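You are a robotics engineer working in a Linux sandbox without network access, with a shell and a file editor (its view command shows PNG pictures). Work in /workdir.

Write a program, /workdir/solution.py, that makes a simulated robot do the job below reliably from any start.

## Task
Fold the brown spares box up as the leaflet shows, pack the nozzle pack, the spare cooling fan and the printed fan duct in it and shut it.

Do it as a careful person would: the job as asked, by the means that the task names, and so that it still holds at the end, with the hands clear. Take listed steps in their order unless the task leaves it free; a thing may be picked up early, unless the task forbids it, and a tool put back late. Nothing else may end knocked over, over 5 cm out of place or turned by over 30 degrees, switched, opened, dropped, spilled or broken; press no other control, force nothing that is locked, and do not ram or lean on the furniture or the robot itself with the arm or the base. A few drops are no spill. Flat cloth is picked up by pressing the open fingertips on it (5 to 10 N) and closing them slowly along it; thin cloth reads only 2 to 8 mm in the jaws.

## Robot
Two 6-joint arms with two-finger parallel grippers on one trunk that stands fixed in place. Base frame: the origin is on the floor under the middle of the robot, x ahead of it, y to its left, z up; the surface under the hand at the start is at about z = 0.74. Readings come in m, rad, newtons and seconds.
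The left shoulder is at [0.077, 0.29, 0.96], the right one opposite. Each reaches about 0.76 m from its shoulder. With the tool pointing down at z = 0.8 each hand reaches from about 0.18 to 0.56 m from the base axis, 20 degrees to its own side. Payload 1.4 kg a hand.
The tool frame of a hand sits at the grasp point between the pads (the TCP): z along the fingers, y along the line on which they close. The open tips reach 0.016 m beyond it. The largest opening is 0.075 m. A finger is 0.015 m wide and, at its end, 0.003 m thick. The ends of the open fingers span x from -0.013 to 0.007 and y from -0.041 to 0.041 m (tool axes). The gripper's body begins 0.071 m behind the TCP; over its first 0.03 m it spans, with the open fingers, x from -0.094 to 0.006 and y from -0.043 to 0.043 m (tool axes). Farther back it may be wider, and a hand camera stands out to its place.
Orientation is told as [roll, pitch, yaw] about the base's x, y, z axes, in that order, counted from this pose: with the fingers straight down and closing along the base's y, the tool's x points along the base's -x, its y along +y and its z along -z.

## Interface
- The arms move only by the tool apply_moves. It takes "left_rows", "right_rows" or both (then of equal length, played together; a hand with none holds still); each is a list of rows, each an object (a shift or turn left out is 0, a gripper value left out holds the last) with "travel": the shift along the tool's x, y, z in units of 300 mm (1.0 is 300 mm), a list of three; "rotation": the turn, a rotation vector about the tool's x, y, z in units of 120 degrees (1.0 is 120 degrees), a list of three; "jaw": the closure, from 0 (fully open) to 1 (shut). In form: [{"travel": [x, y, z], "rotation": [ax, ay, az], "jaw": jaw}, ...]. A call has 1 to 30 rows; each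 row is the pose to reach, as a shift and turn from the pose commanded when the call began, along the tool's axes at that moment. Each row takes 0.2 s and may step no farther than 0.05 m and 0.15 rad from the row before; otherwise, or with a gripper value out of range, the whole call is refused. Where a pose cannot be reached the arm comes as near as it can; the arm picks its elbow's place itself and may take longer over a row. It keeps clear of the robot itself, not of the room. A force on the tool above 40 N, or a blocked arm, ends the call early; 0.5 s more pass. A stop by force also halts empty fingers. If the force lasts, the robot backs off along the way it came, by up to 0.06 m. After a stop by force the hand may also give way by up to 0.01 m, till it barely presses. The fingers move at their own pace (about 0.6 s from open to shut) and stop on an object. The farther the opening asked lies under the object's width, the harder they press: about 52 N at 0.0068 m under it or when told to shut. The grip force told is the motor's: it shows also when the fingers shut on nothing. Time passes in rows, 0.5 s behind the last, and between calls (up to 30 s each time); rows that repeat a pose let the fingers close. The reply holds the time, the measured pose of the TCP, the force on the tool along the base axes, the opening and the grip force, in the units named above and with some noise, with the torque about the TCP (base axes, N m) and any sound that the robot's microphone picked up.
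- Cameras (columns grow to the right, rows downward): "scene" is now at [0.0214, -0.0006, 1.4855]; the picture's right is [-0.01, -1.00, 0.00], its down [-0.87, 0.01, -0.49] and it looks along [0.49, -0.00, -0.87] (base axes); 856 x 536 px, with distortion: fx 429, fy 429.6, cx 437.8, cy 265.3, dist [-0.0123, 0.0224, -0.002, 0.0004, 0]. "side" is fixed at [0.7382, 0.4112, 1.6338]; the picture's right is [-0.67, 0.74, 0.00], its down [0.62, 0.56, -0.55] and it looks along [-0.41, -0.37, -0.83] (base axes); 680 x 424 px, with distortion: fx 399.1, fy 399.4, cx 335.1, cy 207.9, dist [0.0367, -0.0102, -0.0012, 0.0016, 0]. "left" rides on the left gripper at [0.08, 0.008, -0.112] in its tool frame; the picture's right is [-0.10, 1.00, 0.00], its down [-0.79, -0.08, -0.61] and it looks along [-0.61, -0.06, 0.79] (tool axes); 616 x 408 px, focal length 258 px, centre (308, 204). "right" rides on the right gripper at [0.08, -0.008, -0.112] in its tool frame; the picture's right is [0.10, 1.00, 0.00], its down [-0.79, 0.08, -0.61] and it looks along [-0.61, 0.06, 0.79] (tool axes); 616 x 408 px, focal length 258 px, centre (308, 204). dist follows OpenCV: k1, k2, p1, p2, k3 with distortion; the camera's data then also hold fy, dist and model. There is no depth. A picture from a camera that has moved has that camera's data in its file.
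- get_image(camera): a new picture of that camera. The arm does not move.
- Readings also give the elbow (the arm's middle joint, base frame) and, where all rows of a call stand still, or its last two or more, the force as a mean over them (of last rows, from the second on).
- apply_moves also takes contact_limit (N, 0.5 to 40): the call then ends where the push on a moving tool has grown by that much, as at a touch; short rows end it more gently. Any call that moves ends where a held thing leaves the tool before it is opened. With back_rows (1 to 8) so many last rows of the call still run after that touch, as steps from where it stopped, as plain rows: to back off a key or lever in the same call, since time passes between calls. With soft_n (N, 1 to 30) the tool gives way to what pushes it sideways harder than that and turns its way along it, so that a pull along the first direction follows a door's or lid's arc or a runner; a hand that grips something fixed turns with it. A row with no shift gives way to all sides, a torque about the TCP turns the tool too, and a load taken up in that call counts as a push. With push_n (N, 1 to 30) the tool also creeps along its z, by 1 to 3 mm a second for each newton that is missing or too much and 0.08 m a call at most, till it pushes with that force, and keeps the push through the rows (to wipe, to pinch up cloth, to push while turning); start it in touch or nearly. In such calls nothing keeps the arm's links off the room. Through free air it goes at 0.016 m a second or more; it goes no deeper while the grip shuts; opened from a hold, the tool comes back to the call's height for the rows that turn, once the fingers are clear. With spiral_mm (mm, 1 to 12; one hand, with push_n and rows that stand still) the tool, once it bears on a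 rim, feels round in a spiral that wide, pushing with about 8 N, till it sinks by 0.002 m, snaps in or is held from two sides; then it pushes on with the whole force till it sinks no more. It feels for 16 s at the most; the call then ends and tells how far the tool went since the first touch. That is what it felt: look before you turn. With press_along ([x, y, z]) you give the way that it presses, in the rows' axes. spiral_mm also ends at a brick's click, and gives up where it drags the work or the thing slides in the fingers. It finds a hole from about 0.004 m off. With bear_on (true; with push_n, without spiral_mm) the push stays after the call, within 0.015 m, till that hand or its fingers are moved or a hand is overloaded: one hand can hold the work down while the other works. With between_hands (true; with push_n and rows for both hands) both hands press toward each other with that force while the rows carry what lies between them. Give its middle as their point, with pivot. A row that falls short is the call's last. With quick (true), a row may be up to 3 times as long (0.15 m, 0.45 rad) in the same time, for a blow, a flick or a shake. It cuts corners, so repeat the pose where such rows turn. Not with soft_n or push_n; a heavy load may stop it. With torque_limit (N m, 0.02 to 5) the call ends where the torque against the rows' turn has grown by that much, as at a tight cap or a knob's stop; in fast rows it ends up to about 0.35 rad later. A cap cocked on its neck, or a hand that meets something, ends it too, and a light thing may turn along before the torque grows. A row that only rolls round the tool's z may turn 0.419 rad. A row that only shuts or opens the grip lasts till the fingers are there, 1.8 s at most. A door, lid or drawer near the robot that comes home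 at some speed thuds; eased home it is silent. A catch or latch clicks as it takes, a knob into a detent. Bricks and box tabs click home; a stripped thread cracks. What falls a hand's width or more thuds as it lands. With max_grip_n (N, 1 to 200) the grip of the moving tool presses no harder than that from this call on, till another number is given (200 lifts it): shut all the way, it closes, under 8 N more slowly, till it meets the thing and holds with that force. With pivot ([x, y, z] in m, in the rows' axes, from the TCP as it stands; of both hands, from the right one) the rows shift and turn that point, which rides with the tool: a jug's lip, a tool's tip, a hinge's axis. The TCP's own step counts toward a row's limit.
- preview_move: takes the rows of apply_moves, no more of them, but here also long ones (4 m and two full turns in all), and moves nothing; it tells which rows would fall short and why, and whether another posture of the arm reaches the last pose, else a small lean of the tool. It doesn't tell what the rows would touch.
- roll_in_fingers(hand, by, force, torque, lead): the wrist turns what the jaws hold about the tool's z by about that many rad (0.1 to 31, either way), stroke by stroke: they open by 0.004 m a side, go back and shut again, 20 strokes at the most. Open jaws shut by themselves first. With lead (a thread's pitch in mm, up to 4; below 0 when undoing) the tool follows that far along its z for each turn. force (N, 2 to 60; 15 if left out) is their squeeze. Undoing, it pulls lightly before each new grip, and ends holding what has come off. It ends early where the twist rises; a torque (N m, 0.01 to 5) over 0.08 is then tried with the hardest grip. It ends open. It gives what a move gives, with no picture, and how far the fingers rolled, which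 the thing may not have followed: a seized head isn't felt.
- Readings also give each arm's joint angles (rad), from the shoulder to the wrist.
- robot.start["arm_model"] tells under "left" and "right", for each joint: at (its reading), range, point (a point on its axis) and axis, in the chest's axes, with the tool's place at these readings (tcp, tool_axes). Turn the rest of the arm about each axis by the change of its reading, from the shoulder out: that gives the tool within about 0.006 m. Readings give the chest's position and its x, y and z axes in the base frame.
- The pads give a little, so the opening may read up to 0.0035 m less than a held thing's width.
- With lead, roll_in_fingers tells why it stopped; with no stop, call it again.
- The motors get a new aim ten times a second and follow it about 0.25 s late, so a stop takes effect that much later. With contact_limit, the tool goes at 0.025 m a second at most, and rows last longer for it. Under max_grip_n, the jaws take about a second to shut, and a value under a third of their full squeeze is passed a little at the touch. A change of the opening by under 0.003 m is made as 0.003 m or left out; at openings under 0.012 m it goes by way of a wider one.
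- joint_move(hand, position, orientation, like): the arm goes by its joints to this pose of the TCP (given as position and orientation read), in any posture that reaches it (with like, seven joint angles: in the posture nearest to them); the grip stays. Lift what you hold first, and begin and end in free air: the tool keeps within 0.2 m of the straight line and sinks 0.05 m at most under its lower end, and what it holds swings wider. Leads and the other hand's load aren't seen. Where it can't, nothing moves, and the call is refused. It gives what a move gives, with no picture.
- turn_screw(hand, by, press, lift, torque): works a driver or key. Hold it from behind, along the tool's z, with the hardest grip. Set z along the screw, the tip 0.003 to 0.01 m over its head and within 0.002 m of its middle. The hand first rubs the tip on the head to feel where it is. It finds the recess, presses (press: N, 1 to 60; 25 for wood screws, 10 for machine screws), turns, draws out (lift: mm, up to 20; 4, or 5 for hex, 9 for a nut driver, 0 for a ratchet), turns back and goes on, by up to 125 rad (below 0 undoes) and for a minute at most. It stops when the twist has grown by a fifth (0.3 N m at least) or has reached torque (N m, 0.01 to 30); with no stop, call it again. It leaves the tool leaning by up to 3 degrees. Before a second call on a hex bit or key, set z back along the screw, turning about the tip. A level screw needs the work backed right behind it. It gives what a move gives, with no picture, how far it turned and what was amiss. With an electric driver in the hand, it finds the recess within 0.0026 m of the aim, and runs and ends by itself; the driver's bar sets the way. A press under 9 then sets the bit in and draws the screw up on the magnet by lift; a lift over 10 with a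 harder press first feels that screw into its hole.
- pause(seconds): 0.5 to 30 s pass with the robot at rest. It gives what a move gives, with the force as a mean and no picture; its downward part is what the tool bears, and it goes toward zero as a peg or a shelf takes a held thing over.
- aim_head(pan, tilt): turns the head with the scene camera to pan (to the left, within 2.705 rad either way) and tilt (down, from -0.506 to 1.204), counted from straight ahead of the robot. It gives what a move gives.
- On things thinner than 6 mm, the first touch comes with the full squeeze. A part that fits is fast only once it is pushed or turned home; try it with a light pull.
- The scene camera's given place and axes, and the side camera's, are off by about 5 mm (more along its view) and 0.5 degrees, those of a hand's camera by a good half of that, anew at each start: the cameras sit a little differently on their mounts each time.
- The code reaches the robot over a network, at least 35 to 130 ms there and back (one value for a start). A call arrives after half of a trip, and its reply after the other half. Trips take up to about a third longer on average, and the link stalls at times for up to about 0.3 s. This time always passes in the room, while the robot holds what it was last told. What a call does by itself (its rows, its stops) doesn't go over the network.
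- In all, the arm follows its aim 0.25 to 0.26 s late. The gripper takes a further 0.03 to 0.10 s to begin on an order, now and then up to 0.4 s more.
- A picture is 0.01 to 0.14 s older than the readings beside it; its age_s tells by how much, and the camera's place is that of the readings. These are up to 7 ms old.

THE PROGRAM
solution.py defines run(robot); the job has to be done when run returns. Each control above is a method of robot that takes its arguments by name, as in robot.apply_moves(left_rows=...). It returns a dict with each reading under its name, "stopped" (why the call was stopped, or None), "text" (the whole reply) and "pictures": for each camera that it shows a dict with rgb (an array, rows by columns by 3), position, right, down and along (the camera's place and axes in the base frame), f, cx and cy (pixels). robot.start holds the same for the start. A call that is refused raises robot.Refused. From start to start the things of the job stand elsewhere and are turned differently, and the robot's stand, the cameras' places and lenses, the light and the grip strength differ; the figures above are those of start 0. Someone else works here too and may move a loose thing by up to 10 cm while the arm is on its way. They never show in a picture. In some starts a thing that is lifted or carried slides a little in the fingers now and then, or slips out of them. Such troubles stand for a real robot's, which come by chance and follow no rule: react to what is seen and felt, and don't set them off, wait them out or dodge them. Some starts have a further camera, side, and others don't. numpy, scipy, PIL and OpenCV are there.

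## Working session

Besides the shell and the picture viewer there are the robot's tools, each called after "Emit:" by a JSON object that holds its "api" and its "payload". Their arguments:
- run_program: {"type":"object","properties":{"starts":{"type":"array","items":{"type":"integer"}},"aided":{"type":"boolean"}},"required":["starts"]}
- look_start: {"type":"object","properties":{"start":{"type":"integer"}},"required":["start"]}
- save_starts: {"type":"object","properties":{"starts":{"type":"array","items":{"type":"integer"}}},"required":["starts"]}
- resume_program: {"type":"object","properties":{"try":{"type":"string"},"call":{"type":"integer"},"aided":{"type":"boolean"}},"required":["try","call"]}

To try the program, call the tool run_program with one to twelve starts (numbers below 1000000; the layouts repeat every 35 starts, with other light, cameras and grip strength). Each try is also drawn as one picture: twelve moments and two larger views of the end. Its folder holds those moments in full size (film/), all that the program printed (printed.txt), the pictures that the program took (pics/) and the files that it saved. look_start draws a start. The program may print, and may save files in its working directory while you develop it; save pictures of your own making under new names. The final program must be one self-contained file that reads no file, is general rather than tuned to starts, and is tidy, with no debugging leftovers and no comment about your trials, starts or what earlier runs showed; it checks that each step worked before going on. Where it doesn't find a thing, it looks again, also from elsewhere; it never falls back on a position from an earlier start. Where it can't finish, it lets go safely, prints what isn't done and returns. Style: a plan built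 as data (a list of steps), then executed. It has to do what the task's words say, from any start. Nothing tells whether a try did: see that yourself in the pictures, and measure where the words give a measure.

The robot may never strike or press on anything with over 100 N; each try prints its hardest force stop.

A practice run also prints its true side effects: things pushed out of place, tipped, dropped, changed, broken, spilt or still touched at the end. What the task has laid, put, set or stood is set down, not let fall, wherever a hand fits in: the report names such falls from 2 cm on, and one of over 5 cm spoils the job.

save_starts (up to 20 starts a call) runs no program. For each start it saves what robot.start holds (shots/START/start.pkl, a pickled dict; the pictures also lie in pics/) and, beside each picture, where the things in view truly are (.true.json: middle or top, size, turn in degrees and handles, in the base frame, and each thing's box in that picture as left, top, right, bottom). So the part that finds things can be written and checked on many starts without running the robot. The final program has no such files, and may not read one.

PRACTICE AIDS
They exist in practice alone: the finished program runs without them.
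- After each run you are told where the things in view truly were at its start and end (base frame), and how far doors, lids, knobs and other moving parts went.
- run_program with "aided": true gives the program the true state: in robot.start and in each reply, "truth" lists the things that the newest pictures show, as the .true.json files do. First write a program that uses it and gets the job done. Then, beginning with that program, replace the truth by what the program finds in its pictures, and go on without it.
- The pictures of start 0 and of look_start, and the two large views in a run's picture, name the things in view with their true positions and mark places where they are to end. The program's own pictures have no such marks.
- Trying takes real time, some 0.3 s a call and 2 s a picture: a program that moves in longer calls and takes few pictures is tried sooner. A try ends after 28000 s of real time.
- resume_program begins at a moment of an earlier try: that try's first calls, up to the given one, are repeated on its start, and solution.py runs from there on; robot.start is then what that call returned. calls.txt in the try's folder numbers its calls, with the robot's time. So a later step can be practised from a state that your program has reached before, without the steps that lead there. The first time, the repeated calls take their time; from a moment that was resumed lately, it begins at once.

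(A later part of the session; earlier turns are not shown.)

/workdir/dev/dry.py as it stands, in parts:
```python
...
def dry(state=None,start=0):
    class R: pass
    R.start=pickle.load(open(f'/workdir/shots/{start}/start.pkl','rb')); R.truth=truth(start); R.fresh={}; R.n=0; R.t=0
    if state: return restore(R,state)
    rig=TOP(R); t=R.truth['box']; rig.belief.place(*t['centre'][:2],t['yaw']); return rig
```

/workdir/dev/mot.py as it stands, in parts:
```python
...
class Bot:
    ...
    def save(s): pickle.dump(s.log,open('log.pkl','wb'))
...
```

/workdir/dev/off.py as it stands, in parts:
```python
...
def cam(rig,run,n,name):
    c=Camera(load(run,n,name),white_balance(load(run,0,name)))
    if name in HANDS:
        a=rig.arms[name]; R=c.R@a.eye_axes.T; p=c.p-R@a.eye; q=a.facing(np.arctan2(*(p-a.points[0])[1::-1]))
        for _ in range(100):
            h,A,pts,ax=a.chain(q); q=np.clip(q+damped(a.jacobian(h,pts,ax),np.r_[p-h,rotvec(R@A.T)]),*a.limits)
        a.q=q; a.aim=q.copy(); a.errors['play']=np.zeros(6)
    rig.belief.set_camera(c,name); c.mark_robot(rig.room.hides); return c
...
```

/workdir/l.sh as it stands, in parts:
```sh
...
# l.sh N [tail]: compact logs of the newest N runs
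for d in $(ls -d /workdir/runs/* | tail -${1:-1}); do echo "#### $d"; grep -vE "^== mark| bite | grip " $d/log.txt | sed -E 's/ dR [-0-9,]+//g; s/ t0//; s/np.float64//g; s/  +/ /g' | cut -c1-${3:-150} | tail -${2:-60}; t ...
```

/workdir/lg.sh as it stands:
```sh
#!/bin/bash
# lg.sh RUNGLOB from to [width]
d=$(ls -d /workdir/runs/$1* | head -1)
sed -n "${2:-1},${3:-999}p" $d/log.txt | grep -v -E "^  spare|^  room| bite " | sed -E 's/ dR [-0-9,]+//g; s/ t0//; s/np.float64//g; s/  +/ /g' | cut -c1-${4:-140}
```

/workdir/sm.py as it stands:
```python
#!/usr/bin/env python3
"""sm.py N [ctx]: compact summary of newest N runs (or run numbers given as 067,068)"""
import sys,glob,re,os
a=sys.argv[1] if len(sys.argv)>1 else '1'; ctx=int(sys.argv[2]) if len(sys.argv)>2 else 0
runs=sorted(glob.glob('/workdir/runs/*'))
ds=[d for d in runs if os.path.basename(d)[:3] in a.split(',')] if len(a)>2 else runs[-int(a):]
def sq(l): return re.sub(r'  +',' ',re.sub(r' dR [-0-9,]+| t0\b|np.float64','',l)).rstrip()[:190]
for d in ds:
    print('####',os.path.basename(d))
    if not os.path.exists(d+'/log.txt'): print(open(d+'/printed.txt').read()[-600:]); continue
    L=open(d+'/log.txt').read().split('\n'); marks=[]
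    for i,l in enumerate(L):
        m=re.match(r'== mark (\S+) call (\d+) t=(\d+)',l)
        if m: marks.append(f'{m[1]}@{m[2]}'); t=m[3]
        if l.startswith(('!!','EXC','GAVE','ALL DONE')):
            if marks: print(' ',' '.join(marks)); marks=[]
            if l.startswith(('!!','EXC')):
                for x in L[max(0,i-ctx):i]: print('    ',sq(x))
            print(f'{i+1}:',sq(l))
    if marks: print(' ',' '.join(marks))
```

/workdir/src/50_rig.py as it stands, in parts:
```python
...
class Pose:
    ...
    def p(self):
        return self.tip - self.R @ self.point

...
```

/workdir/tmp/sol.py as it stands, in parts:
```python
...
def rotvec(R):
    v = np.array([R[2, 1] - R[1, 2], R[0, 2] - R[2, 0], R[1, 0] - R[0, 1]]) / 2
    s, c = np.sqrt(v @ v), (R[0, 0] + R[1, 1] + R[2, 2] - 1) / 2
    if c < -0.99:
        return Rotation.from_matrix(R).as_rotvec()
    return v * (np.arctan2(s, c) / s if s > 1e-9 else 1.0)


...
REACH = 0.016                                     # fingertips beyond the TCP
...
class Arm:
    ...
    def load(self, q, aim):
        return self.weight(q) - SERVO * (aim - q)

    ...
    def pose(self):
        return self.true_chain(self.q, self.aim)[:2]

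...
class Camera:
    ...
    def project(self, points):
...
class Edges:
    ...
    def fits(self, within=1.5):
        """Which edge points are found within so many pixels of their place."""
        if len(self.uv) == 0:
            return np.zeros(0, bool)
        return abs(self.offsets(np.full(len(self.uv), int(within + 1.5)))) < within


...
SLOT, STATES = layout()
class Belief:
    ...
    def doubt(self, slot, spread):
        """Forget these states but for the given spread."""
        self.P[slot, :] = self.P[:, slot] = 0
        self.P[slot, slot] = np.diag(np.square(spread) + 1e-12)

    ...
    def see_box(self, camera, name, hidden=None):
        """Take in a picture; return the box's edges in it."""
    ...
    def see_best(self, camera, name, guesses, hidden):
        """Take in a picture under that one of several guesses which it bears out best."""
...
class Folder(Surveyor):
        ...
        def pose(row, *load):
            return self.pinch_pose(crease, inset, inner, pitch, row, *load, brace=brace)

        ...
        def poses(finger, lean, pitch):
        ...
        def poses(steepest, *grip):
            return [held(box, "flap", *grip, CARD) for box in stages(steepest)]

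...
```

```bash
cd /workdir; ./sm.py 099 | grep -v '^  0@' | cut -c1-200; ./sm.py 099 | grep -A3 122 | cut -c1-200; ./lg.sh 099_start122 98 170 220
```

```text
#### 099_start122
126: !! SETBACK stopped in row 13 (right hand): the force on the tool passed its limit at 54 N (the readin play < follow < pin < bend_ear < fold_ear
  11@172
157: !! SETBACK the fingers have missed the card grip_card < bend_ear < fold_ear
179: !! SETBACK the fingers have missed the card grip_card < bend_ear < fold_ear
196: !! SETBACK a move fell short play < follow < bend_ear < fold_ear
199: !! SETBACK a move fell short play < swing < go_to_posture < go < park < let_go < recover
204: !! SETBACK a move fell short play < swing < go_to_posture < go < park < let_go < recover
206: EXC RuntimeError('too many setbacks') setback_log:2582 < carry_out:2466 < steps:2587 < <lambda>:2590
#### 099_start134
379: ALL DONE
#### 099_start135
347: !! SETBACK stopped in row 6 (right hand): the held thing left the tool; the commanded pose is now the play < swing < go_to_posture < go < set_spare_down < carry < pack
  27@446 28@496
391: ALL DONE
#### 099_start136
374: ALL DONE
#### 099_start137
392: ALL DONE
#### 099_start138
373: ALL DONE
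#### 099_start139
380: ALL DONE
#### 099_start140
370: ALL DONE
#### 099_start141
378: ALL DONE
#### 099_start142
397: ALL DONE
#### 099_start143
72: !! SETBACK the box is not as it was thought to be look < pinch < raise_panel < raise_side
  7@126 8@134 9@150 10@150 11@167 12@185 13@203 14@220 15@228 16@251 17@259 18@311 19@327 20@360 21@393 22@407 23@426 24@427 25@439 26@451 27@463 28@514
404: ALL DONE
#### 099_start144
333: !! SETBACK stopped in row 13 (right hand): the held thing left the tool; the commanded pose is now th play < follow < take_spare < carry < pack
347: !! SETBACK the fingers have missed the cooling fan take_spare < carry < pack
  25@458 26@470 27@482 28@531
419: ALL DONE
#### 099_start122
  0@6 1@19 2@24 3@47 4@63 5@64 6@76 7@116 8@116 9@132 10@132
126: !! SETBACK stopped in row 13 (right hand): the force on the tool passed its limit at 54 N (the readin play < follow < pin < bend_ear < fold_ear
  11@172
--
  0@6 1@19 2@24 3@48 4@55 5@56 6@67 7@75 8@99 9@115 10@122 11@139 12@157 13@174 14@192 15@200 16@216 17@223 18@274 19@298 20@322 21@346 22@361 23@380 24@381 25@393 26@405 27@417 28@458
373: ALL DONE
#### 099_start139
  0@6 1@19 2@24 3@48 4@57 5@58 6@71 7@71 8@95 9@111 10@118 11@138 12@157 13@175 14@193 15@201 16@225 17@233 18@287 19@303 20@336 21@360 22@375 23@395 24@396 25@408 26@420 27@434 28@482
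115 off l:-41,-1,67 e 0,-1,1 F -1,-1,-1 g59/0 | box -7,-3,1 y-1 sideL=88 fearL=-14 bearL=-14
 look 116 l 162/229 -1,-1,0 [72/76] 
== mark 7 call 116 t=310
-- 8 raise the far side @116
== mark 8 call 116 t=310
-- 9 crease the inner wall @116
 pinch inner start 0 inset 3 b0.0 -15 1 0 45 [50. 44. 48.]
 look 118 l 109/145 2,4,-0 [61/62] 
 >> 121 stopped in row 12 (left hand): the held thing left the tool; the commanded pose is now the measured one
122 off l:-16,-119,65 e -1,3,-8 F -3,1,0 g74/0 | box -8,-3,1 y-1 inner=18
 look 123 l 103/120 1,2,0 [61/62] 
 pinch inner start 18 inset 18 b0.0 -30 1 0 60 [94. 56. 47.]
 look 126 l 140/225 -0,-1,-0 [60/62] 
129 bent l:-33,-113,6 e -3,-6,4 F 1,-1,23 g45/7 | box -7,-2,1 y-1 inner=91
131 off l:-32,-110,64 e -2,-4,0 F -1,-0,-0 g59/0 | box -7,-2,1 y-1 inner=53
 look 132 l 171/194 1,1,0 [83/85] 
== mark 9 call 132 t=356
-- 10 draw the box near @132
== mark 10 call 132 t=356
-- 11 fold an ear in @132
 bend fearL -117,-106,-24,1 [-15. 155.]
 look 134 l 115/180 -1,-1,-0 [55/55] 
 pin (((72.0), -100, 1.4), 90, -45, 0) 0.46
 reseat 159 204 -6,3,-0
 look 137 r 204/379 10,-6,-2 [27/80] 
 >> 138 stopped in row 13 (right hand): the force on the tool passed its limit at 54 N (the readings are from after the stop); the commanded pose is now the measured one
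!! SETBACK stopped in row 13 (right hand): the force on the tool passed its limit at 54 N (the readin play < follow < pin < bend_ear < fold_ear
138 at l:-89,-90,60 e 0,0,0 F 0,1,0 g28/0 | r:82,-103,3 e 0,0,0 F 3,1,3 g0/0 | box -21,26,1 y2 sideR=69
 box 0.86 398,239,740 0
 look 147 l 386/465 3,-2,-1 [61/61] fearL=4/-14
 look 148 l 386/465 0,-0,0 [61/61] fearL=4/-14
 bend fearL -117,-106,-12,1 [ 4. 155.]
 mend fearL 4>-14 share 0.77 gain 40.0
 look 155 l 195/268 1,0,0 [70/71] 
 bend fearL -117,-106,-12,1 [-14. 155.]
 look 157 l 145/221 -1,1,-1 [80/80] 
 pin (((55.0), -92, 1.4), 45, -45, 0) 0.49
 look 160 r 251/405 8,-2,-1 [15/54] 
161 pinned r:61,-89,14 e 6,3,13 F 6,3,12 g0/0 | box -5,-1,1 y-0 inner=51
 look 162 l 121/174 -1,-1,0 [60/61] 
164 grip 2.1 l:-95,-97,26 e 1,2,-3 F 1,0,-0 g2/52 | box -6,-1,1 y1 
166 bent l:-73,-36,28 e -0,-1,-2 F -3,-1,1 g2/52 | r:60,-89,13 e 6,3,11 F 2,0,13 g0/0 | box -6,-1,1 y1 fearL=154
171 off l:-60,-65,64 e 1,-0,-1 F -1,0,-1 g24/0 | box -6,-1,1 y1 fearL=92
 look 172 l 329/367 -2,-1,0 [72/73] 
== mark 11 call 172 t=484
-- 12 fold an ear in @172
 bend fearR 117,-106,156,-1 [30. 54.]
 look 174 l 223/275 1,-3,1 [60/61] 
 pin (((-72.0), -100, 1.4), 135, -45, 15) 0.53
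 look 177 r 237/349 -8,7,0 [25/30] 
178 pinned r:-66,-98,12 e 6,2,10 F -2,-1,16 g0/36 | box -7,-1,1 y0 
 look 179 l 218/274 0,1,-0 [59/61] 
181 grip 0.0 l:85,-95,35 e 3,1,-2 F -1,2,-0 g0/40 | box -15,6,1 y4 fearR=-4 sideR=76
!! SETBACK the fingers have missed the card grip_card < bend_ear < fold_ear
181 at l:85,-95,35 e 3,1,-2 F -1,2,-0 g0/40 | r:-69,-96,12 e 3,4,11 F 1,0,11 g0/36 | box -15,6,1 y4 
 box 0.89 388,249,740 5
 look 191 l 399/516 3,1,-0 [61/62] 
 look 192 l 406/517 0,0,0 [61/62] 
 slide ('sideL', 0, 0, 1) 2 1 412,210,741
 look 199 l 174/287 -2,-0,-0 [32/33] 
201 grip 2.1 l:-92,7,31 e -2,1,-2 F -1,0,-0 g2/52 | box -11,-2,1 y-1 sideL=85
202 slid l:-70,-25,32 e -2,1,-1 F -1,2,-0 g2/52 | box 11,-41,1 y-5 
 look 204 l 196/246 3,0,0 [35/36] 
```

```bash
cd /workdir && ./lg.sh 099_start122 171 206 220; grep -A7 "6 gauge the right" runs/099_start122/log.txt; cat src/40_belief.py; python3 - <<'E'
from PIL import Image
import glob
fs=['runs/099_start122/ov/%s_right.png'%n for n in (137,160,177)]
ims=[Image.open(f) for f in fs]
w,h=616,408
m=Image.new('RGB',(w*3,h))
for i,im in enumerate(ims): m.paste(im.resize((w,h)),((i%3)*w,(i//3)*h))
m.save('tmp/m.png')
E
```

```text
204 off l:-91,8,72 e 1,1,-0 F 0,0,-1 g30/0 | box -8,-1,1 y0 
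 bend fearR 117,-106,156,1 [ 30. 155.]
 look 207 l 270/339 0,-1,0 [57/60] 
 pin (((-72.0), -100, 1.4), 135, -45, 15) 0.23
 look 210 r 234/357 -1,1,-1 [17/41] 
211 pinned r:-66,-100,11 e 6,0,10 F -3,-5,13 g0/0 | box -6,0,1 y0 
 look 212 l 260/341 -1,-0,-0 [54/62] 
214 grip 0.0 l:69,-108,36 e -1,-3,3 F -0,-1,1 g0/40 | box -9,2,1 y1 
!! SETBACK the fingers have missed the card grip_card < bend_ear < fold_ear
214 at l:69,-108,36 e -1,-3,3 F -0,-1,1 g0/40 | r:-68,-97,12 e 4,3,10 F -1,-1,13 g0/0 | box -9,2,1 y1 
 box 0.91 405,214,740 0
 look 223 l 419/495 0,1,-1 [61/62] bearL=2/-14
 look 224 l 413/496 -0,0,-0 [61/62] bearL=2/-14
 bend fearR 117,-106,168,1 [ 31. 155.]
 look 231 l 231/332 -0,-0,1 [56/59] bearL=2/-14
 pin (((-72.0), -100, 1.4), 135, -35, 15) 0.56
 look 234 r 212/337 -2,1,-1 [28/43] bearL=2/-14
235 pinned r:-66,-102,8 e 6,-2,6 F -0,-0,14 g0/0 | box -8,-1,1 y-0 
 look 236 l 231/330 0,-1,0 [58/59] bearL=2/-14
238 grip 2.2 l:69,-107,35 e -1,-2,1 F 3,-1,1 g2/32 | box -8,-1,3 y0 t2 fearR=31 front=2 sideR=77
 >> 239 left hand out of reach, approached as far as the arm can: row 13 (row 13: the arm would meet the other arm; short by 0.003 m and 0.052 rad)
!! SETBACK a move fell short play < follow < bend_ear < fold_ear
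239 at l:48,-91,32 e 0,0,0 F 3,-2,3 g2/32 | r:-67,-101,8 e 5,-1,7 F 1,1,12 g0/0 | box -8,-1,2 y0 t1 fearR=58 sideR=89
 >> 243 left hand out of reach, approached as far as the arm can: row 3 (row 3: the arm would meet the other arm; short by 0.014 m and 0.0 rad)
!! SETBACK a move fell short play < swing < go_to_posture < go < park < let_go < recover
243 at l:44,-51,144 e 0,0,0 F -4,1,-1 g75/0 | r:-73,-111,106 e -0,1,-0 F -0,-1,-1 g15/0 | box -9,-1,1 y-1 fearR=26 front=-0 sideR=86
 >> 244 left hand out of reach, approached as far as the arm can: row 8 (row 8: the arm would meet the other arm; short by 0.004 m and 0.0 rad)
 >> 245 right hand out of reach, approached as far as the arm can: row 5 (row 5: the arm would meet the other arm; short by 0.005 m and 0.0 rad)
 >> 246 left hand out of reach, approached as far as the arm can: row 1 (row 1: the arm would meet the other arm; short by 0.019 m and 0.017 rad)
!! SETBACK a move fell short play < swing < go_to_posture < go < park < let_go < recover
246 at l:43,-74,157 e 0,0,0 F -0,-0,-1 g75/0 | r:-73,-111,107 e 0,0,0 F 1,2,1 g31/0 | box -9,-1,1 y-1 
EXC RuntimeError('too many setbacks') setback_log:2582 < carry_out:2466 < steps:2587 < <lambda>:2590
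-- 6 gauge the right arm @64
    look 67 r 190/219 15,28,9 [34/35] 
    look 69 r 235/323 -3,-7,1 [33/33] 
    look 71 r 186/258 -3,3,0 [13/13] 
    look 73 r 261/327 -2,3,5 [17/17] 
    look 75 r 241/333 -2,6,-3 [32/32] 
== mark 6 call 76 t=189
-- 7 raise the near side @76
# ---------------------------------------------------------------- what is known of box, arms and cameras

def layout():
    sizes = [("box", 6), ("creases", len(NAMES)), ("scene", 6)]
    sizes += [((hand, name), 6) for hand in HANDS for name in ERRORS]
    ends = np.cumsum([size for _, size in sizes])
    return {key: slice(end - size, end) for (key, size), end in zip(sizes, ends)}, ends[-1]


SLOT, STATES = layout()


class Belief:
    """A Kalman filter over the box's pose and creases and the errors of arms and cameras."""

    def __init__(self, arms):
        self.arms = arms
        self.box = Box([0.4, 0, TABLE + CARD / 2], np.eye(3), np.zeros(len(NAMES)))
        self.P = np.eye(STATES) * 1e-12
        self.locked = []      # creases that can no longer move
        self.forget_scene()
        for hand in HANDS:
            for name, spread in ERRORS.items():
                self.doubt(SLOT[hand, name], spread)
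        self.seen_at = {hand: arms[hand].q.copy() for hand in HANDS}

    def doubt(self, slot, spread):
        """Forget these states but for the given spread."""
        self.P[slot, :] = self.P[:, slot] = 0
        self.P[slot, slot] = np.diag(np.square(spread) + 1e-12)

    def forget_scene(self):
        self.scene = np.zeros(6)
        self.doubt(SLOT["scene"], [0.005, 0.005, 0.007, 0.009, 0.009, 0.009])

    def place(self, x, y, yaw, shift=0.008, twist=2.0):
        """The box lies on the table about here."""
        self.box = Box([x, y, TABLE + CARD / 2], about(Z, yaw), self.box.angles)
        self.doubt(SLOT["box"], [shift, shift, 0.0003, 0.002, 0.002, np.radians(twist)])

    def loosen(self, shift, twist, bend=2):
        """The box may have slid (m, degrees), and its raised panels may have been nudged (degrees)."""
        self.P[SLOT["box"], SLOT["box"]] += np.diag([shift, shift, 0, 0, 0, np.radians(twist)]) ** 2
        raised = [abs(self.box[name]) > 6 and name not in self.locked for name in NAMES]
        self.P[SLOT["creases"], SLOT["creases"]] += np.diag(np.radians(bend) * np.array(raised)) ** 2

    def distrust_arms(self):
        """What was learnt of the arms' errors may be partly wrong."""
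        for hand, (name, spread) in product(HANDS, ERRORS.items()):
            self.P[SLOT[hand, name], SLOT[hand, name]] += np.diag(np.square(0.1 * spread))

    def jog(self, hand, shift):
        """Suppose that an arm's joint zeros are off so as to shift its view of the box by this much (m)."""
        arm = self.arms[hand]
        J = arm.jacobian(self.box.p, *arm.true_chain(arm.q)[2:])[:2]
        arm.errors["zero"] = arm.errors["zero"] + np.linalg.pinv(J) @ shift

    def expect(self, spread, **degrees):
        self.box = self.box.folded(**degrees)
        for name in degrees:
            i = SLOT["creases"].start + INDEX[name]
            self.doubt(slice(i, i + 1), [np.radians(spread)])

    def lock(self, *names):
        """These creases are held square from now on."""
        self.expect(0.3, **dict.fromkeys(names, 89.7))
        self.locked += names

    def unsettle(self, *names):
        """These creases are about to be bent, and may end at any angle."""
        self.expect(30, **{name: self.box[name] for name in names})

    def spread(self, name):
        i = SLOT["creases"].start + INDEX[name]
        return np.degrees(np.sqrt(self.P[i, i]))

    def snapshot(self):
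        return self.box, self.scene, {hand: dict(arm.errors) for hand, arm in self.arms.items()}, self.P.copy()

    def go_back(self, snapshot):
        self.shift_from(snapshot, np.zeros(STATES))
        self.P = snapshot[3].copy()

    def shift_from(self, snapshot, dx):
        box, scene, errors, _ = snapshot
        move = dx[SLOT["box"]]
        self.box = Box(box.p + move[:3], turn(move[3:]) @ box.R, box.angles + dx[SLOT["creases"]])
        self.scene = scene + dx[SLOT["scene"]]
        for hand, arm in self.arms.items():
            arm.errors = {name: errors[hand][name] + dx[SLOT[hand, name]] for name in ERRORS}

    def fade_play(self, hand):
        """What a picture told of an arm's play holds only near that posture."""
        arm, slot = self.arms[hand], SLOT[hand, "play"]
        kept = 0.9 * np.exp(-norm(arm.q - self.seen_at[hand]) / 0.3)
        self.P[slot, :] *= kept
        self.P[:, slot] *= kept
        self.P[slot, slot] += np.diag(ERRORS["play"] ** 2) * (1 - kept ** 2)
        arm.errors["play"] = arm.errors["play"] * kept
        self.seen_at[hand] = arm.q.copy()

    def set_camera(self, camera, name):
        """Put the camera where it truly is; return how it moves with each state."""
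        J = np.zeros((6, STATES))
        if name not in HANDS:
            camera.p, camera.R = camera.told[0] + self.scene[:3], turn(self.scene[3:]) @ camera.told[1]
            J[:, SLOT["scene"]] = np.eye(6)
            return J
        arm = self.arms[name]
        p, R, points, axes = arm.true_chain(arm.q, arm.aim)
        mount = arm.errors["mount"]
        camera.p, camera.R = p + R @ (arm.eye + mount[:3]), R @ turn(mount[3:]) @ arm.eye_axes
        joints = arm.jacobian(camera.p, points, axes)
        J[:, SLOT[name, "zero"]] = J[:, SLOT[name, "play"]] = joints
        J[:, SLOT[name, "flex"]] = joints * arm.load(arm.q, arm.aim)
        J[:, SLOT[name, "mount"]] = np.kron(np.eye(2), R)
        J[:, SLOT[name, "foot"]] = np.block([[np.eye(3), -skew(camera.p - points[0])], [np.zeros((3, 3)), np.eye(3)]])
        return J

    def box_rows(self, edges, camera_moves):
        """Pixels that each edge point moves outward per unit of each state."""
        box, pull, points = self.box, edges.pull, edges.points
        H = -np.c_[pull, np.cross(points - edges.camera.p, pull)] @ camera_moves
        H[:, SLOT["box"]] += np.c_[pull, np.cross(points - box.p, pull)]
        for i in range(1, len(NAMES)):
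            pivot, axis = box.turns[i] @ PIVOT[i] + box.shifts[i], box.turns[i] @ AXIS[i]
            H[:, SLOT["creases"].start + i] = np.cross(points - pivot, pull) @ axis * CARRIES[i, edges.panel]
        return H

    def refine(self, measure, radii):
        """Fit the states to what measure(radius, P) finds, searching ever more narrowly."""
        start, dx, P = self.snapshot(), np.zeros(STATES), self.P
        prior = np.linalg.inv(self.P)
        for radius in radii:
            H, offsets, noise, searched = measure(radius, self.P)
            found = np.isfinite(offsets)
            H, offsets, noise, step = H[found], offsets[found], noise[found], np.zeros(STATES)
            for _ in range(5):
                weight = 1 / (1 + ((offsets - H @ step) / np.maximum(0.7, searched[found] / 4)) ** 2) / noise ** 2
                P = np.linalg.inv(H.T * weight @ H + prior)
                step = P @ (H.T * weight @ offsets - prior @ dx)
            dx = dx + step
            self.shift_from(start, dx)
        self.P = (P + P.T) / 2

    def see_box(self, camera, name, hidden=None):
        """Take in a picture; return the box's edges in it."""
        def measure(radius, P):
            camera_moves = self.set_camera(camera, name)
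            edges = Edges(camera, self.box, hidden)
            if len(edges.uv) == 0:
                return np.zeros((0, STATES)), np.zeros(0), np.zeros(0), np.zeros(0)
            H = self.box_rows(edges, camera_moves)
            searched = np.clip(2.5 * np.sqrt((H @ P * H).sum(1)), 3, radius)
            return H, edges.offsets(searched), np.where(edges.on_card, 2.0, 1.0), searched

        self.refine(measure, (40, 28, 20, 14, 9, 6, 4, 3, 3) if name in HANDS else (12, 9, 6, 4, 3, 3))
        self.set_camera(camera, name)
        return Edges(camera, self.box, hidden)

    def see_best(self, camera, name, guesses, hidden):
        """Take in a picture under that one of several guesses which it bears out best."""
        start, results = self.snapshot(), []
        for guess in guesses:
            self.go_back(start)
            guess()
            edges = self.see_box(camera, name, hidden)
            results.append((merit(edges.fits()), self.snapshot(), edges))
        _, best, edges = max(results, key=itemgetter(0))
        self.go_back(best)
        return edges

    def reseat(self, edges, name, hidden):
        """Where a picture fits poorly, try whether the box has been shifted."""
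        def shifted(x, y):
            self.loosen(0.006, 3)
            self.box = Box(self.box.p + (x, y, 0), self.box.R, self.box.angles)

        fits, start = edges.fits(), self.snapshot()
        if fits.sum() < 0.62 * len(fits):
            shifts = [partial(shifted, *shift) for shift in ((0, 0), (0.01, 0), (-0.01, 0), (0, 0.01), (0, -0.01))]
            moved = self.see_best(edges.camera, name, shifts, hidden)
            if merit(moved.fits()) > merit(fits) + 0.15 * len(fits):
                log('    reseat',fits.sum(),moved.fits().sum(),fm(self.box.p-start[0].p,1e3))
                return moved
            self.go_back(start)
            self.set_camera(edges.camera, name)
        return edges

    def mend(self, edges, name, hidden, suspects):
        """Try the suspect panel, or those of several that the picture does not bear out, at all other angles."""
        def own(edges):
            return edges.fits()[edges.panel == INDEX[crease]]

        def share(edges):
            return (own(edges).sum() + 2) / (len(own(edges)) + 4)

        for crease in suspects:
            if crease in self.locked or len(suspects) > 1 and share(edges) > 0.3:
                continue
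            start = self.snapshot()
            self.set_camera(edges.camera, name)
            boxes = [self.box.folded(**{crease: angle}) for angle in range(-50, 121, 5)]
            boxes = [box for box in boxes if box.corners(crease)[:, 2].min() > TABLE - 0.002]
            angle = max(boxes or [self.box], key=lambda box: merit(Edges(edges.camera, box, hidden).fits(4.5)))[crease]
            if abs(angle - self.box[crease]) > 7:
                self.loosen(0.001, 0.5, 3)
                self.expect(4, **{crease: angle})
                mended = self.see_box(edges.camera, name, hidden)
                gain = merit(mended.fits()) - merit(edges.fits())
                own_gain = merit(own(mended)) - merit(own(edges))
                more = mended.fits().sum() - edges.fits().sum()
                if share(mended) > 0.55 and more > 6 and gain > max(0, 24 - own_gain):
                    log('    mend',crease,f'{start[0][crease]:.0f}>{self.box[crease]:.0f} share {share(mended):.2f} gain',gain)
                    edges = mended
                else:
                    self.go_back(start)
                    self.set_camera(edges.camera, name)
        return edges

    def see_fingers(self, pictures, hand):
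        """The open fingertips show how the hand's camera sits on its mount; they stand out in the pictures' mean."""
        arm, camera = self.arms[hand], pictures[-1]
        camera.image = np.mean([picture.image for picture in pictures], 0)
        tips, along = finger_edges(arm.gap)

        def measure(radius, _):
            self.set_camera(camera, hand)
            p, R = arm.pose()
            points = tips @ R.T + p
            uv, normal, pull = camera.across(points, along @ R.T, unit(np.cross(points - camera.p, along @ R.T)))
            steps, rgb = camera.profiles(uv, normal, radius + 2)
            light, searched = rgb.sum(-1), np.full(len(uv), radius)
            slope = light[:, 2:] - light[:, :-2]
            H = np.zeros((len(uv), STATES))
            H[:, SLOT[hand, "mount"]] = -np.c_[pull @ R, np.cross(points - camera.p, pull) @ R]
            offsets = best_peaks(steps[1:-1], slope, slope / (light[:, :-2] + 60), searched, 0.2)
            return H, offsets, np.full(len(uv), 0.8), searched

        self.refine(measure, (20, 14, 9, 5, 3, 3))
```

View /workdir/tmp/m.png

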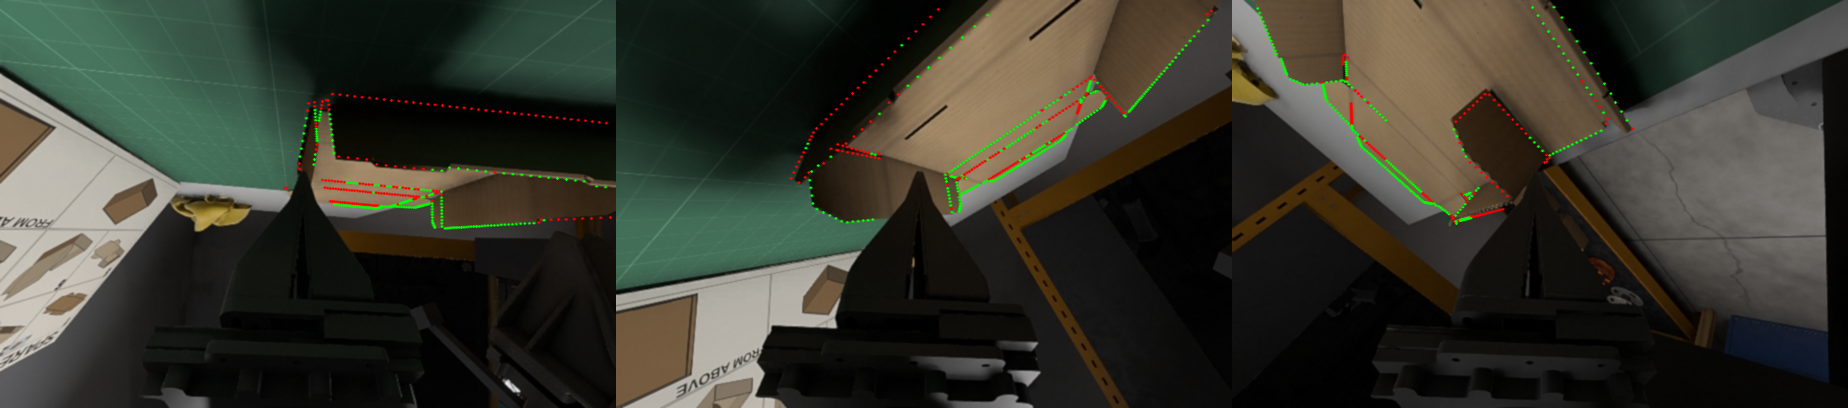

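```bash
cd /workdir && cat dev/off.py; cat runs/099_start122/pics/067_right.json 2>/dev/null | head -c 1200; ls runs/099_start122/pics | grep right | head -30; sed -n 1,110p exp/_dev.py
```

```text
"""offline: camera of a saved picture under the belief of a mark"""
import sys; sys.path.insert(0,'/workdir/dev')
from dry import *
from PIL import Image
def load(run,n,name):
    d=glob.glob(f'/workdir/runs/{run}*')[0]; j=json.load(open(f'{d}/pics/{n:03d}_{name}.json')); j['rgb']=np.array(Image.open(f'{d}/pics/{n:03d}_{name}.png').convert('RGB')); return j
def pics(run,name):
    d=glob.glob(f'/workdir/runs/{run}*')[0]; return sorted(int(os.path.basename(f).split('_')[0]) for f in glob.glob(f'{d}/pics/*_{name}.png'))
def cam(rig,run,n,name):
    c=Camera(load(run,n,name),white_balance(load(run,0,name)))
    if name in HANDS:
        a=rig.arms[name]; R=c.R@a.eye_axes.T; p=c.p-R@a.eye; q=a.facing(np.arctan2(*(p-a.points[0])[1::-1]))
        for _ in range(100):
            h,A,pts,ax=a.chain(q); q=np.clip(q+damped(a.jacobian(h,pts,ax),np.r_[p-h,rotvec(R@A.T)]),*a.limits)
        a.q=q; a.aim=q.copy(); a.errors['play']=np.zeros(6)
    rig.belief.set_camera(c,name); c.mark_robot(rig.room.hides); return c
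def start_truth(s): return {k:(np.array(t['centre']),t['yaw']) for k,t in truth(s).items() if k in('pack','fan','duct')}
KEY={PACK:'pack',FAN:'fan',DUCT:'duct'}
def draw(c,name,foot,yaw,im,col):
    uv=c.project(SPARES[name]@about(Z,yaw).T+foot); cv2.polylines(im,[cv2.convexHull(np.int32(uv*8))],True,col,1,cv2.LINE_AA,3)
000_right.json
000_right.png
087_right.json
087_right.png
090_right.json
090_right.png
092_right.json
092_right.png
094_right.json
094_right.png
097_right.json
097_right.png
170_right.json
170_right.png
195_right.json
195_right.png
214_right.json
214_right.png
249_right.json
249_right.png
274_right.json
274_right.png


# ================================================================ DEV HARNESS
import os, pickle, time, traceback
TRUTH={'left side':'sideL','right side':'sideR','left front ear':'fearL','right front ear':'fearR','left back ear':'bearL','right back ear':'bearR','front wall':'front','wall top':'top','inner wall':'inner','back wall':'back','lid':'lid','left lid wing':'wingL','right lid wing':'wingR','lid flap':'flap','':'box','nozzle pack':'pack','spare cooling fan':'fan','printed fan duct':'duct'}
def log(*a):
    with open('log.txt','a') as f: print(*a,file=f)
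SHOWN={}
def fm(v,k=1,d=0): return ','.join(f'{x*k:.{d}f}' for x in np.ravel(v))
class Spy:
    def __init__(s,robot):
        s.r=robot; s.start=robot.start; s.Refused=robot.Refused; s.n=0; s.truth={}; s.fresh={}; s.note(robot.start); s.t=0; s.hook=None
    def note(s,r):
        s.t=r.get('t',0) or getattr(s,'t',0); s.reply=r
        if 'truth' in r:
            s.fresh={}
            for t in r['truth']:
                n=TRUTH.get(t['name'].replace('brown spares box','').strip())
                if n: s.truth[n]=s.fresh[n]=t
        return r
    def __getattr__(s,name):
        def call(**k):
            s.n+=1; r=s.note(getattr(s.r,name)(**k))
            ex=[l for l in r.get('text','').split('\n') if l and not l.startswith(('stops so','left_','right_','t:','chest','head','left joints','right joints'))]
            if ex and name!='get_image': log('    >>',s.n,' '.join(ex)[:200])
            return r
        return call
def plain(rig):
    B=rig.belief
    return dict(n=rig.robot.n,box=(B.box.p,B.box.R,B.box.angles),scene=B.scene,P=B.P,seen=B.seen_at,locked=B.locked,blocks=rig.room.blocks,truth=rig.robot.truth,
        arms={h:dict(vars(a)) for h,a in rig.arms.items()},goal={h:dict(vars(g)) for h,g in rig.goal.items()},extra={k:v for k,v in vars(rig).items() if k not in ('robot','arms','belief','room','goal')})
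def mark(rig,name):
    pickle.dump(plain(rig),open(f'mark_{name}.pkl','wb')); log(f'== mark {name} call {rig.robot.n} t={rig.robot.t:.0f}')
def restore(robot,path):
    import glob
    run,name=path.split(':'); d=pickle.load(open((glob.glob(f'/workdir/runs/{run}')+glob.glob(f'/workdir/runs/{run}_*'))[0]+f'/mark_{name}.pkl','rb'))
    rig=TOP.__new__(TOP); rig.robot=robot; robot.n=d['n']; robot.truth={**d['truth'],**robot.truth}; rig.arms={}; rig.goal={}
    for h in HANDS:
        a=Arm.__new__(Arm); a.adrift=False; vars(a).update(d['arms'][h]); rig.arms[h]=a
        rig.goal[h]=Pose(**{k:v for k,v in d['goal'][h].items() if k!='point'})
    B=rig.belief=Belief(rig.arms); B.box=Box(*d['box']); B.scene=d['scene']; B.P=d['P']; B.seen_at=d['seen']; B.locked=d.get('locked',[])
    rig.room=Room(rig.arms); rig.room.blocks=d['blocks']; rig.heard=''; rig.table_edge=0.2; rig.glance=None; rig.spares={}; rig.tried=[]; rig.stowed={}; rig.lane=None; rig.carrying=None; vars(rig).update(d['extra'])
    return rig
def show(rig,tag='',hands=''):
    s=rig.robot; b=rig.box; o=f'{s.n:3d} {tag}'
    for h in hands:
        h={'l':'left','r':'right'}[h]; a=rig.arms[h]; g=rig.goal[h]; me=rig.here(h).by(g.finger)
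        o+=f" {h[0]}:{fm(b.R.T@(me.tip-b.p),1e3)} e {fm(b.R.T@(me.tip-g.tip),1e3)} dR {fm(np.degrees(b.R.T@rotvec(me.R@g.R.T)))} F {fm(b.R.T@a.force)} g{a.gap*1e3:.0f}/{a.grip:.0f} |"
    t=s.fresh.get('box')
    if t: o+=f" box {fm(b.R.T@(np.array(t['centre'])-b.p),1e3)} y{t['yaw']-b.yaw:.0f} t{t['tilt']}"
    ch=[(n,t['now']) for n,t in s.fresh.items() if 'now' in t and abs(t['now']-SHOWN.get(n,0))>1.5]; SHOWN.update(ch)
    log(o,' '.join(f"{n}={v:.0f}" for n,v in ch))
def beliefs(rig):
    log('    belief',' '.join(f"{n}={rig.box[n]:.0f}±{rig.belief.spread(n):.0f}" for n in NAMES[1:] if abs(rig.box[n])>.7 or rig.belief.spread(n)>1))
def cheat(rig,spread=2):
    rig.belief.expect(spread,**{n:t['now'] for n,t in rig.robot.fresh.items() if 'now' in t and (abs(t['now'])>.5 or abs(rig.box[n])>.5)})
def overlay(rig,name,edges,ok):
    im=edges.camera.image.astype(np.uint8)[...,::-1].copy()
    for (u,v),k in zip(edges.uv,ok): cv2.circle(im,(int(u*8),int(v*8)),6,(0,255,0) if k else (0,0,255),-1,cv2.LINE_AA,3)
    os.makedirs('ov',exist_ok=True); cv2.imwrite(f'ov/{rig.robot.n:03d}_{name}.png',im)
def peek(rig,name):
    if name in HANDS: a=rig.box.R.T@(rig.here(name).tip-rig.box.p)
    e,ok=rig.look(name); overlay(rig,name,e,ok)
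    d=fm(rig.box.R.T@(rig.here(name).tip-rig.box.p)-a,1e3,1) if name in HANDS else ''
    log(f'    look {rig.robot.n} {name} {ok.sum()}/{len(ok)} {d}')
def snap(rig,name='scene'): rig.robot.get_image(camera=name)
def runner(f,state=None):
    def run(robot):
        spy=Spy(robot); rig=restore(spy,state) if state else TOP(spy)
        try: f(rig)
        except Exception as e:
            log('EXC',repr(e),' < '.join(f'{x.name}:{x.lineno}' for x in traceback.extract_tb(e.__traceback__)[:0:-1])); show(rig,'end','lr'); snap(rig)
    return run
def dev_start(rig):
    """truth-aided start: place the box, calibrate both hands"""
    t=rig.robot.truth['box']; rig.belief.place(*t['centre'][:2],t['yaw'],0.002,0.6)
    rig.room.blocks['leaflet']=(np.array([t['centre'][0]+0.28,t['centre'][1]+.05,TABLE+.13]),np.eye(3),np.array([.08,.22,.135]))
    for h in HANDS: rig.belief.see_fingers(Camera(rig.robot.start['pictures'][h]),h)
def park(rig,h):
    a=rig.arms[h]; s=1 if h=='left' else -1
    rig.go(h,Pose([0.30,s*0.48,0.98],tool_axes(-Z,camera=np.array([-1,-s*.6,0]))))
def calibrate(rig,h,views):
    for (x,y,z),yaw,tilt in views:
        R=rig.box.R@about(Z,yaw)@about(X,tilt[0])@about(Y,tilt[1])@tool_axes(-Z,camera=-X)
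        try: rig.go(h,Pose(rig.box.at(x,y,z),R))
        except Setback as e: log('   skip',e); continue
        peek(rig,h)
def remark(rig):
    rig.room.blocks['leaflet']=leaflet_block(0.569,0.162,8.5)
    for a in rig.arms.values():
        if not hasattr(a,'wanted'): a.wanted=a.aim; a.lead=np.zeros(6)
def trace(tag,rig,hands=''):
    show(rig,tag,hands if hands=="lr" else hands[:1])
def seen_log(rig,name,before,e,ok):
    overlay(rig,name,e,ok); T=rig.robot.fresh; d=''
    if name in HANDS:
        now=rig.belief.snapshot(); a=rig.box.R.T@(rig.here(name).tip-rig.box.p); rig.belief.shift_from(before,np.zeros(STATES))
        d=fm(a-rig.box.R.T@(rig.here(name).tip-rig.box.p),1e3); rig.belief.shift_from(now,np.zeros(STATES))
    w=getattr(rig,'tried',None) and rig.tried[-1][0]; m=e.panel==INDEX.get(w or 'base'); d+=f' [{ok[m].sum()}/{m.sum()}]' if w and len(m) else ''
    log(f'    look {rig.robot.n} {name[0]} {ok.sum()}/{len(ok)} {d}',' '.join(f"{n}={rig.box[n]:.0f}/{T[n]['now']:.0f}" for n in NAMES[1:] if n in T and abs(rig.box[n]-T[n]['now'])>6.5))
def peek(rig,name): return rig.look(name)
_wait=Rig.wait
def _w(rig,t):
    _wait(rig,t)
    if getattr(rig,'check_aim',0):
        for h,a in rig.arms.items():
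            p,R,pts,ax=a.chain(a.q); J=a.jacobian(p,pts,ax); w=np.r_[a.force,rig.robot.reply[h+'_ft_torque']]
            log('   aim',h,fm(a.aim-a.q,1e3),'est',fm(-J.T@w/SERVO,1e3),'tip err',fm((J@(a.aim-a.q+J.T@w/SERVO))[:3],1e3,1))
Rig.wait=_w
TOP=Job
```

```bash
cd /workdir && cat runs/099_start122/pics/087_right.json | tr -d ' \n' | head -c 600; echo; cat > tmp/t2.py <<'E'
import sys; sys.path.insert(0,'dev')
from off import *
np.set_printoptions(precision=1,suppress=True,linewidth=160)
run='099_start122'; out=[]; ims=[]
for n,m in ((87,6),(90,6),(92,6),(94,6),(97,6),(170,10),(214,11)):
    rig=dry(f'{run}:{m}'); B=rig.belief; a=rig.arms['right']
    c=cam(rig,run,n,'right'); p0,R0=c.p.copy(),c.R.copy()
    B.doubt(SLOT['right','mount'],[.01,.01,.01,.03,.03,.03]); B.doubt(SLOT['box'],[1e-5]*6)
    def g(d):
        a.errors['mount']=a.errors['mount']+np.r_[d,0,0,0]
    e=B.see_best(c,'right',[partial(g,d) for d in product((0,-.008,.008),repeat=3)],rig.room.hides)
    B.doubt(SLOT['right','mount'],[.003,.003,.003,.01,.01,.01]); e=B.see_box(c,'right',rig.room.hides)
    ok=e.fits()
    Rt=c.told[1]@a.eye_axes.T
    print(n,ok.sum(),len(ok),'q',np.round(a.q,2).tolist(),'vs model',(c.p-p0)*1e3,np.degrees(Rt.T@rotvec(c.R@R0.T)),'vs told',(c.p-c.told[0])*1e3,np.degrees(Rt.T@rotvec(c.R@c.told[1].T)))
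    out.append((a.q.copy(),c.p.copy(),c.R.copy()))
    im=c.image.astype(np.uint8)[...,::-1].copy()
    for (u,v),k in zip(e.uv,ok): cv2.circle(im,(int(u*8),int(v*8)),6,(0,255,0) if k else (0,0,255),-1,cv2.LINE_AA,3)
    ims.append(im)
pickle.dump(out,open('tmp/poses.pkl','wb'))
cv2.imwrite('tmp/m.png',np.hstack(ims[-2:]))
E
python3 tmp/t2.py
```

```text
{"position":[0.2726,0.0829,0.9946],"right":[-0.0927,0.9956,-0.013],"down":[0.5932,0.0657,0.8023],"along":[0.7997,0.0667,-0.5968],"f":258.4,"cx":308.0,"cy":204.0,"age_s":0.021}
87 190 220 q [0.89, 1.0, 0.6, 1.36, 1.77, 0.87] vs model [ 6.9 -3.6 -1. ] [0.3 0.6 0.2] vs told [  5.7  22.2 -12.3] [-3.1 -6.   2. ]
90 229 314 q [0.77, 1.0, 1.01, 0.92, 1.15, 0.33] vs model [ 1.1 -0.1 -0.2] [ 0. -0.  0.] vs told [ -6.9  18.7 -12.8] [ 0.8 -6.9 -2.4]
92 191 261 q [0.89, 1.07, 0.85, 1.02, 1.36, -0.49] vs model [ 3.3 -2.4  0.5] [-0.3  0.2  0.2] vs told [-5.5 15.8 -7.6] [ 5.5 -4.5 -0.9]
94 276 329 q [0.69, 0.8, 1.53, 0.36, 1.3, 0.51] vs model [-2.   1.9  1. ] [-0.3 -0.  -0.4] vs told [-7.7 20.  -3.8] [-1.1 -7.1 -1.8]
97 250 348 q [0.97, 0.68, 1.63, 0.45, 1.8, -0.05] vs model [-3.4  2.1 -1.7] [ 0.1 -0.3  0. ] vs told [-13.2  20.7  -8.1] [ 3.1 -7.3  2. ]
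170 197 403 q [0.58, 1.18, 0.82, 0.72, 0.89, -0.83] vs model [  6.2 -18.7  -0.7] [1.1 0.2 2. ] vs told [ 2.8 -4.5 -0.1] [ 6.7 -1.2 -1.7]
214 153 264 q [1.04, 0.71, 1.77, 0.17, 1.38, -1.22] vs model [-3.9 11.7  1.5] [-1.  -0.2 -0.3] vs told [-13.7  18.3  11.2] [ 6.7  0.1 -0.7]
```

View /workdir/tmp/m.png

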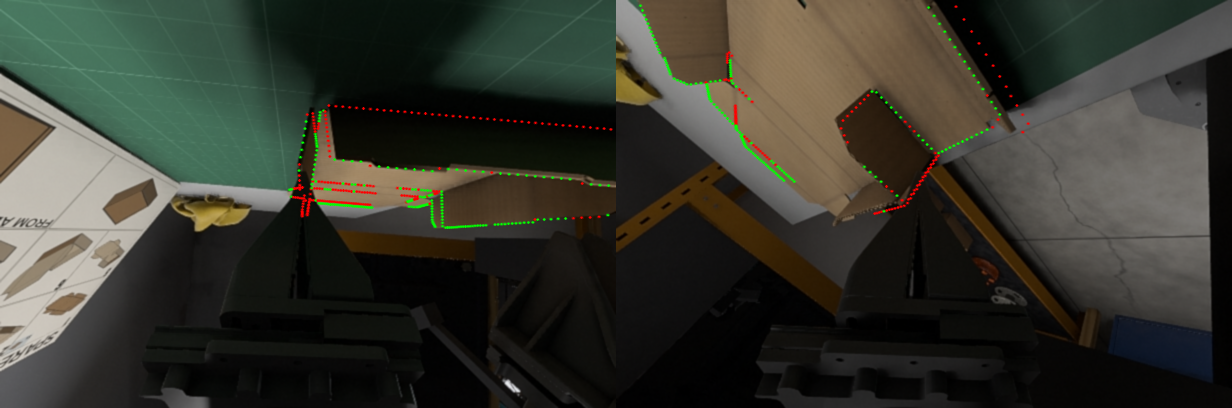

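```bash
cd /workdir && for r in runs/099_start1{34,35,36,37} runs/097_start124; do echo $r; grep -B2 "pinned r" $r/log.txt | sed 's/np.float64//g; s/dR.*//' | grep -v '^--' | paste - - - | tr -s ' \t' ' ' | head -4; done; cat >> tmp/t2.py <<'E'
p,R=a.pose(); rig=dry(f'{run}:11'); c=cam(rig,run,214,'right'); a=rig.arms['right']; p,R=a.pose(); print(c.project((p+R@(0.001,0,REACH))[None]), a.errors['mount']*1e3)
E
python3 tmp/t2.py | tail -1
```

```text
runs/099_start134
 pin (((55.0), -92, 1.4), 45, -45, 0) 0.34 look 145 r 302/400 -0,2,1 [28/56] 146 pinned r:53,-88,7 e -2,4,5 
 pin (((-72.0), -100, 1.4), 135, -45, 15) 0.53 look 162 r 325/413 -0,-0,-1 [39/42] 163 pinned r:-71,-95,6 e 1,5,5 
 pin (((-55.0), -92, 1.4), 45, -35, 0) 0.67 look 180 r 346/441 -1,2,1 [79/93] 181 pinned r:-56,-89,6 e -1,3,5 
 pin (((55.0), -92, 1.4), 45, -35, 0) 0.65 look 198 r 310/406 -4,0,1 [35/62] 199 pinned r:56,-89,5 e 1,3,3 
runs/099_start135
 pin (((55.0), -92, 1.4), 45, -45, 0) 0.51 look 121 r 229/400 -2,-3,0 [28/56] 122 pinned r:54,-88,7 e -1,4,5 
 pin (((-72.0), -100, 1.4), 135, -45, 15) 0.5 look 138 r 259/404 -1,1,0 [18/42] 139 pinned r:-70,-97,7 e 2,3,5 
 pin (((-55.0), -92, 1.4), 0, -20, 0) 0.65 look 156 r 348/463 -0,1,0 [64/69] 157 pinned r:-56,-93,4 e -1,-1,2 
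 pin (((55.0), -92, 1.4), 90, -35, 0) 0.64 look 172 r 219/374 -1,-0,0 [24/77] 173 pinned r:54,-87,8 e -1,5,6 
runs/099_start136
 pin (((55.0), -92, 1.4), 45, -45, 0) 0.43 look 121 r 244/401 -2,-1,1 [16/57] 122 pinned r:59,-88,10 e 4,4,8 
 pin (((-72.0), -100, 1.4), 135, -45, 15) 0.51 look 138 r 278/379 1,2,-0 [38/41] 139 pinned r:-70,-94,7 e 2,6,6 
 pin (((-55.0), -92, 1.4), 0, -20, 0) 0.65 look 156 r 384/474 0,-1,0 [65/70] 157 pinned r:-52,-91,5 e 3,1,3 
 pin (((72.0), -100, 1.4), 90, -35, 0) 0.64 look 173 r 186/356 -3,1,-1 [28/78] 174 pinned r:73,-95,7 e 1,5,6 
runs/099_start137
 pin (((55.0), -92, 1.4), 45, -45, 0) 0.43 look 135 r 313/403 -3,-4,1 [41/59] 136 pinned r:56,-89,8 e 1,3,7 
 pin (((-72.0), -100, 1.4), 135, -45, 15) 0.53 look 152 r 305/389 -1,-1,-0 [32/46] 153 pinned r:-71,-96,7 e 1,4,5 
 pin (((-72.0), -100, 1.4), 0, -20, 0) 0.65 look 170 r 320/452 2,0,1 [41/56] 171 pinned r:-72,-99,5 e 0,1,4 
 pin (((72.0), -100, 1.4), 90, -35, 0) 0.61 look 187 r 265/388 -4,3,-0 [30/75] 188 pinned r:75,-97,9 e 3,3,8 
runs/097_start124
 reseat 168 246 1,-3,0 look 168 r 246/363 -13,8,1 [46/58] 169 pinned r:52,-88,3 e -3,4,1 
 pin (((-72.0), -100, 1.4), 135, -35, 15) 0.51 look 185 r 233/348 4,-5,-1 [37/59] 186 pinned r:-78,-96,-0 e -6,4,-2 
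 pin (((-55.0), -92, 1.4), 0, -20, 0) 0.65 look 203 r 329/457 4,4,2 [75/81] 204 pinned r:-58,-89,-0 e -3,3,-2 
 pin (((72.0), -100, 1.4), 90, -35, 0) 0.64 look 220 r 203/358 -9,5,-1 [17/85] 221 pinned r:71,-94,5 e -1,6,4 
[[302.8 179.4]] [ 0.2  3.8  1.2  3.4 -0.2  4.6]
```

```bash
cd /workdir && cat > tmp/t3.py <<'E'
import pickle,glob,numpy as np
np.set_printoptions(precision=2,suppress=True,linewidth=160)
D={}
for f in sorted(glob.glob('runs/0[89]*/mark_27.pkl')):
    D[f.split('start')[1].split('/')[0]]=pickle.load(open(f,'rb'))
print(len(D))
for h in ('left','right'):
    for k,s in (('zero',57.3),('foot',1e3),('mount',1e3),('flex',1e3)):
        A=np.array([d['arms'][h]['errors'][k] for d in D.values()])*s
        print(h,k,'mean',A.mean(0),'mad',1.48*np.median(abs(A-np.median(A,0)),0),'max',abs(A).max(0))
    A=np.array([d['arms'][h]['errors']['zero'] for d in D.values()])*57.3
    print(np.sort(abs(A[:,3]))[::-1][:12],np.sort(abs(A[:,1]))[::-1][:8])
E
python3 tmp/t3.py
```

```text
77
left zero mean [-0.04  0.29  0.   -0.22  0.06  0.76] mad [0.41 0.28 0.34 2.09 1.46 1.94] max [1.29 1.09 1.65 5.48 4.07 4.69]
left foot mean [  2.45  -0.38   0.04  -0.58 -14.87  -0.76] mad [6.79 3.13 1.74 2.79 4.2  2.11] max [18.9   7.96  6.12  6.57 24.66  8.16]
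left mount mean [ 0.94  0.03  1.74 -0.07  0.93 -0.87] mad [2.87 1.43 3.43 3.08 2.69 2.91] max [7.58 3.51 9.86 8.87 9.32 6.38]
left flex mean [-0.   -0.38 -0.13 -1.4   0.27 -0.  ] mad [0.   0.15 0.3  1.52 2.05 0.  ] max [0.   0.84 0.94 5.15 5.75 0.  ]
[5.48 4.19 4.14 4.08 4.02 3.98 3.88 3.77 3.68 3.62 3.6  2.99] [1.09 0.98 0.91 0.81 0.8  0.74 0.73 0.69]
right zero mean [-0.12 -0.01 -0.17  0.38  0.   -0.45] mad [0.63 0.43 0.54 1.94 1.72 1.96] max [1.26 5.33 4.29 7.57 2.66 4.33]
right foot mean [  4.91  -0.37  -0.26  -6.   -15.85   0.95] mad [5.56 3.69 1.82 2.53 6.45 2.45] max [14.88  9.56  6.65 13.56 29.06  7.78]
right mount mean [ 0.08  0.76  0.3   0.84 -0.86 -0.95] mad [1.84 1.57 2.3  3.28 3.77 2.78] max [8.21 4.8  7.38 9.48 9.65 7.35]
right flex mean [-0.   -0.12  0.18 -2.69 -4.56 -0.  ] mad [0.   0.3  0.43 1.56 1.8  0.  ] max [ 0.    1.94  1.54  7.16 19.2   0.  ]
[7.57 7.42 5.61 5.31 4.95 4.55 4.42 4.06 3.97 3.45 3.42 3.35] [5.33 2.63 1.58 1.55 1.51 1.33 1.21 1.06]
```

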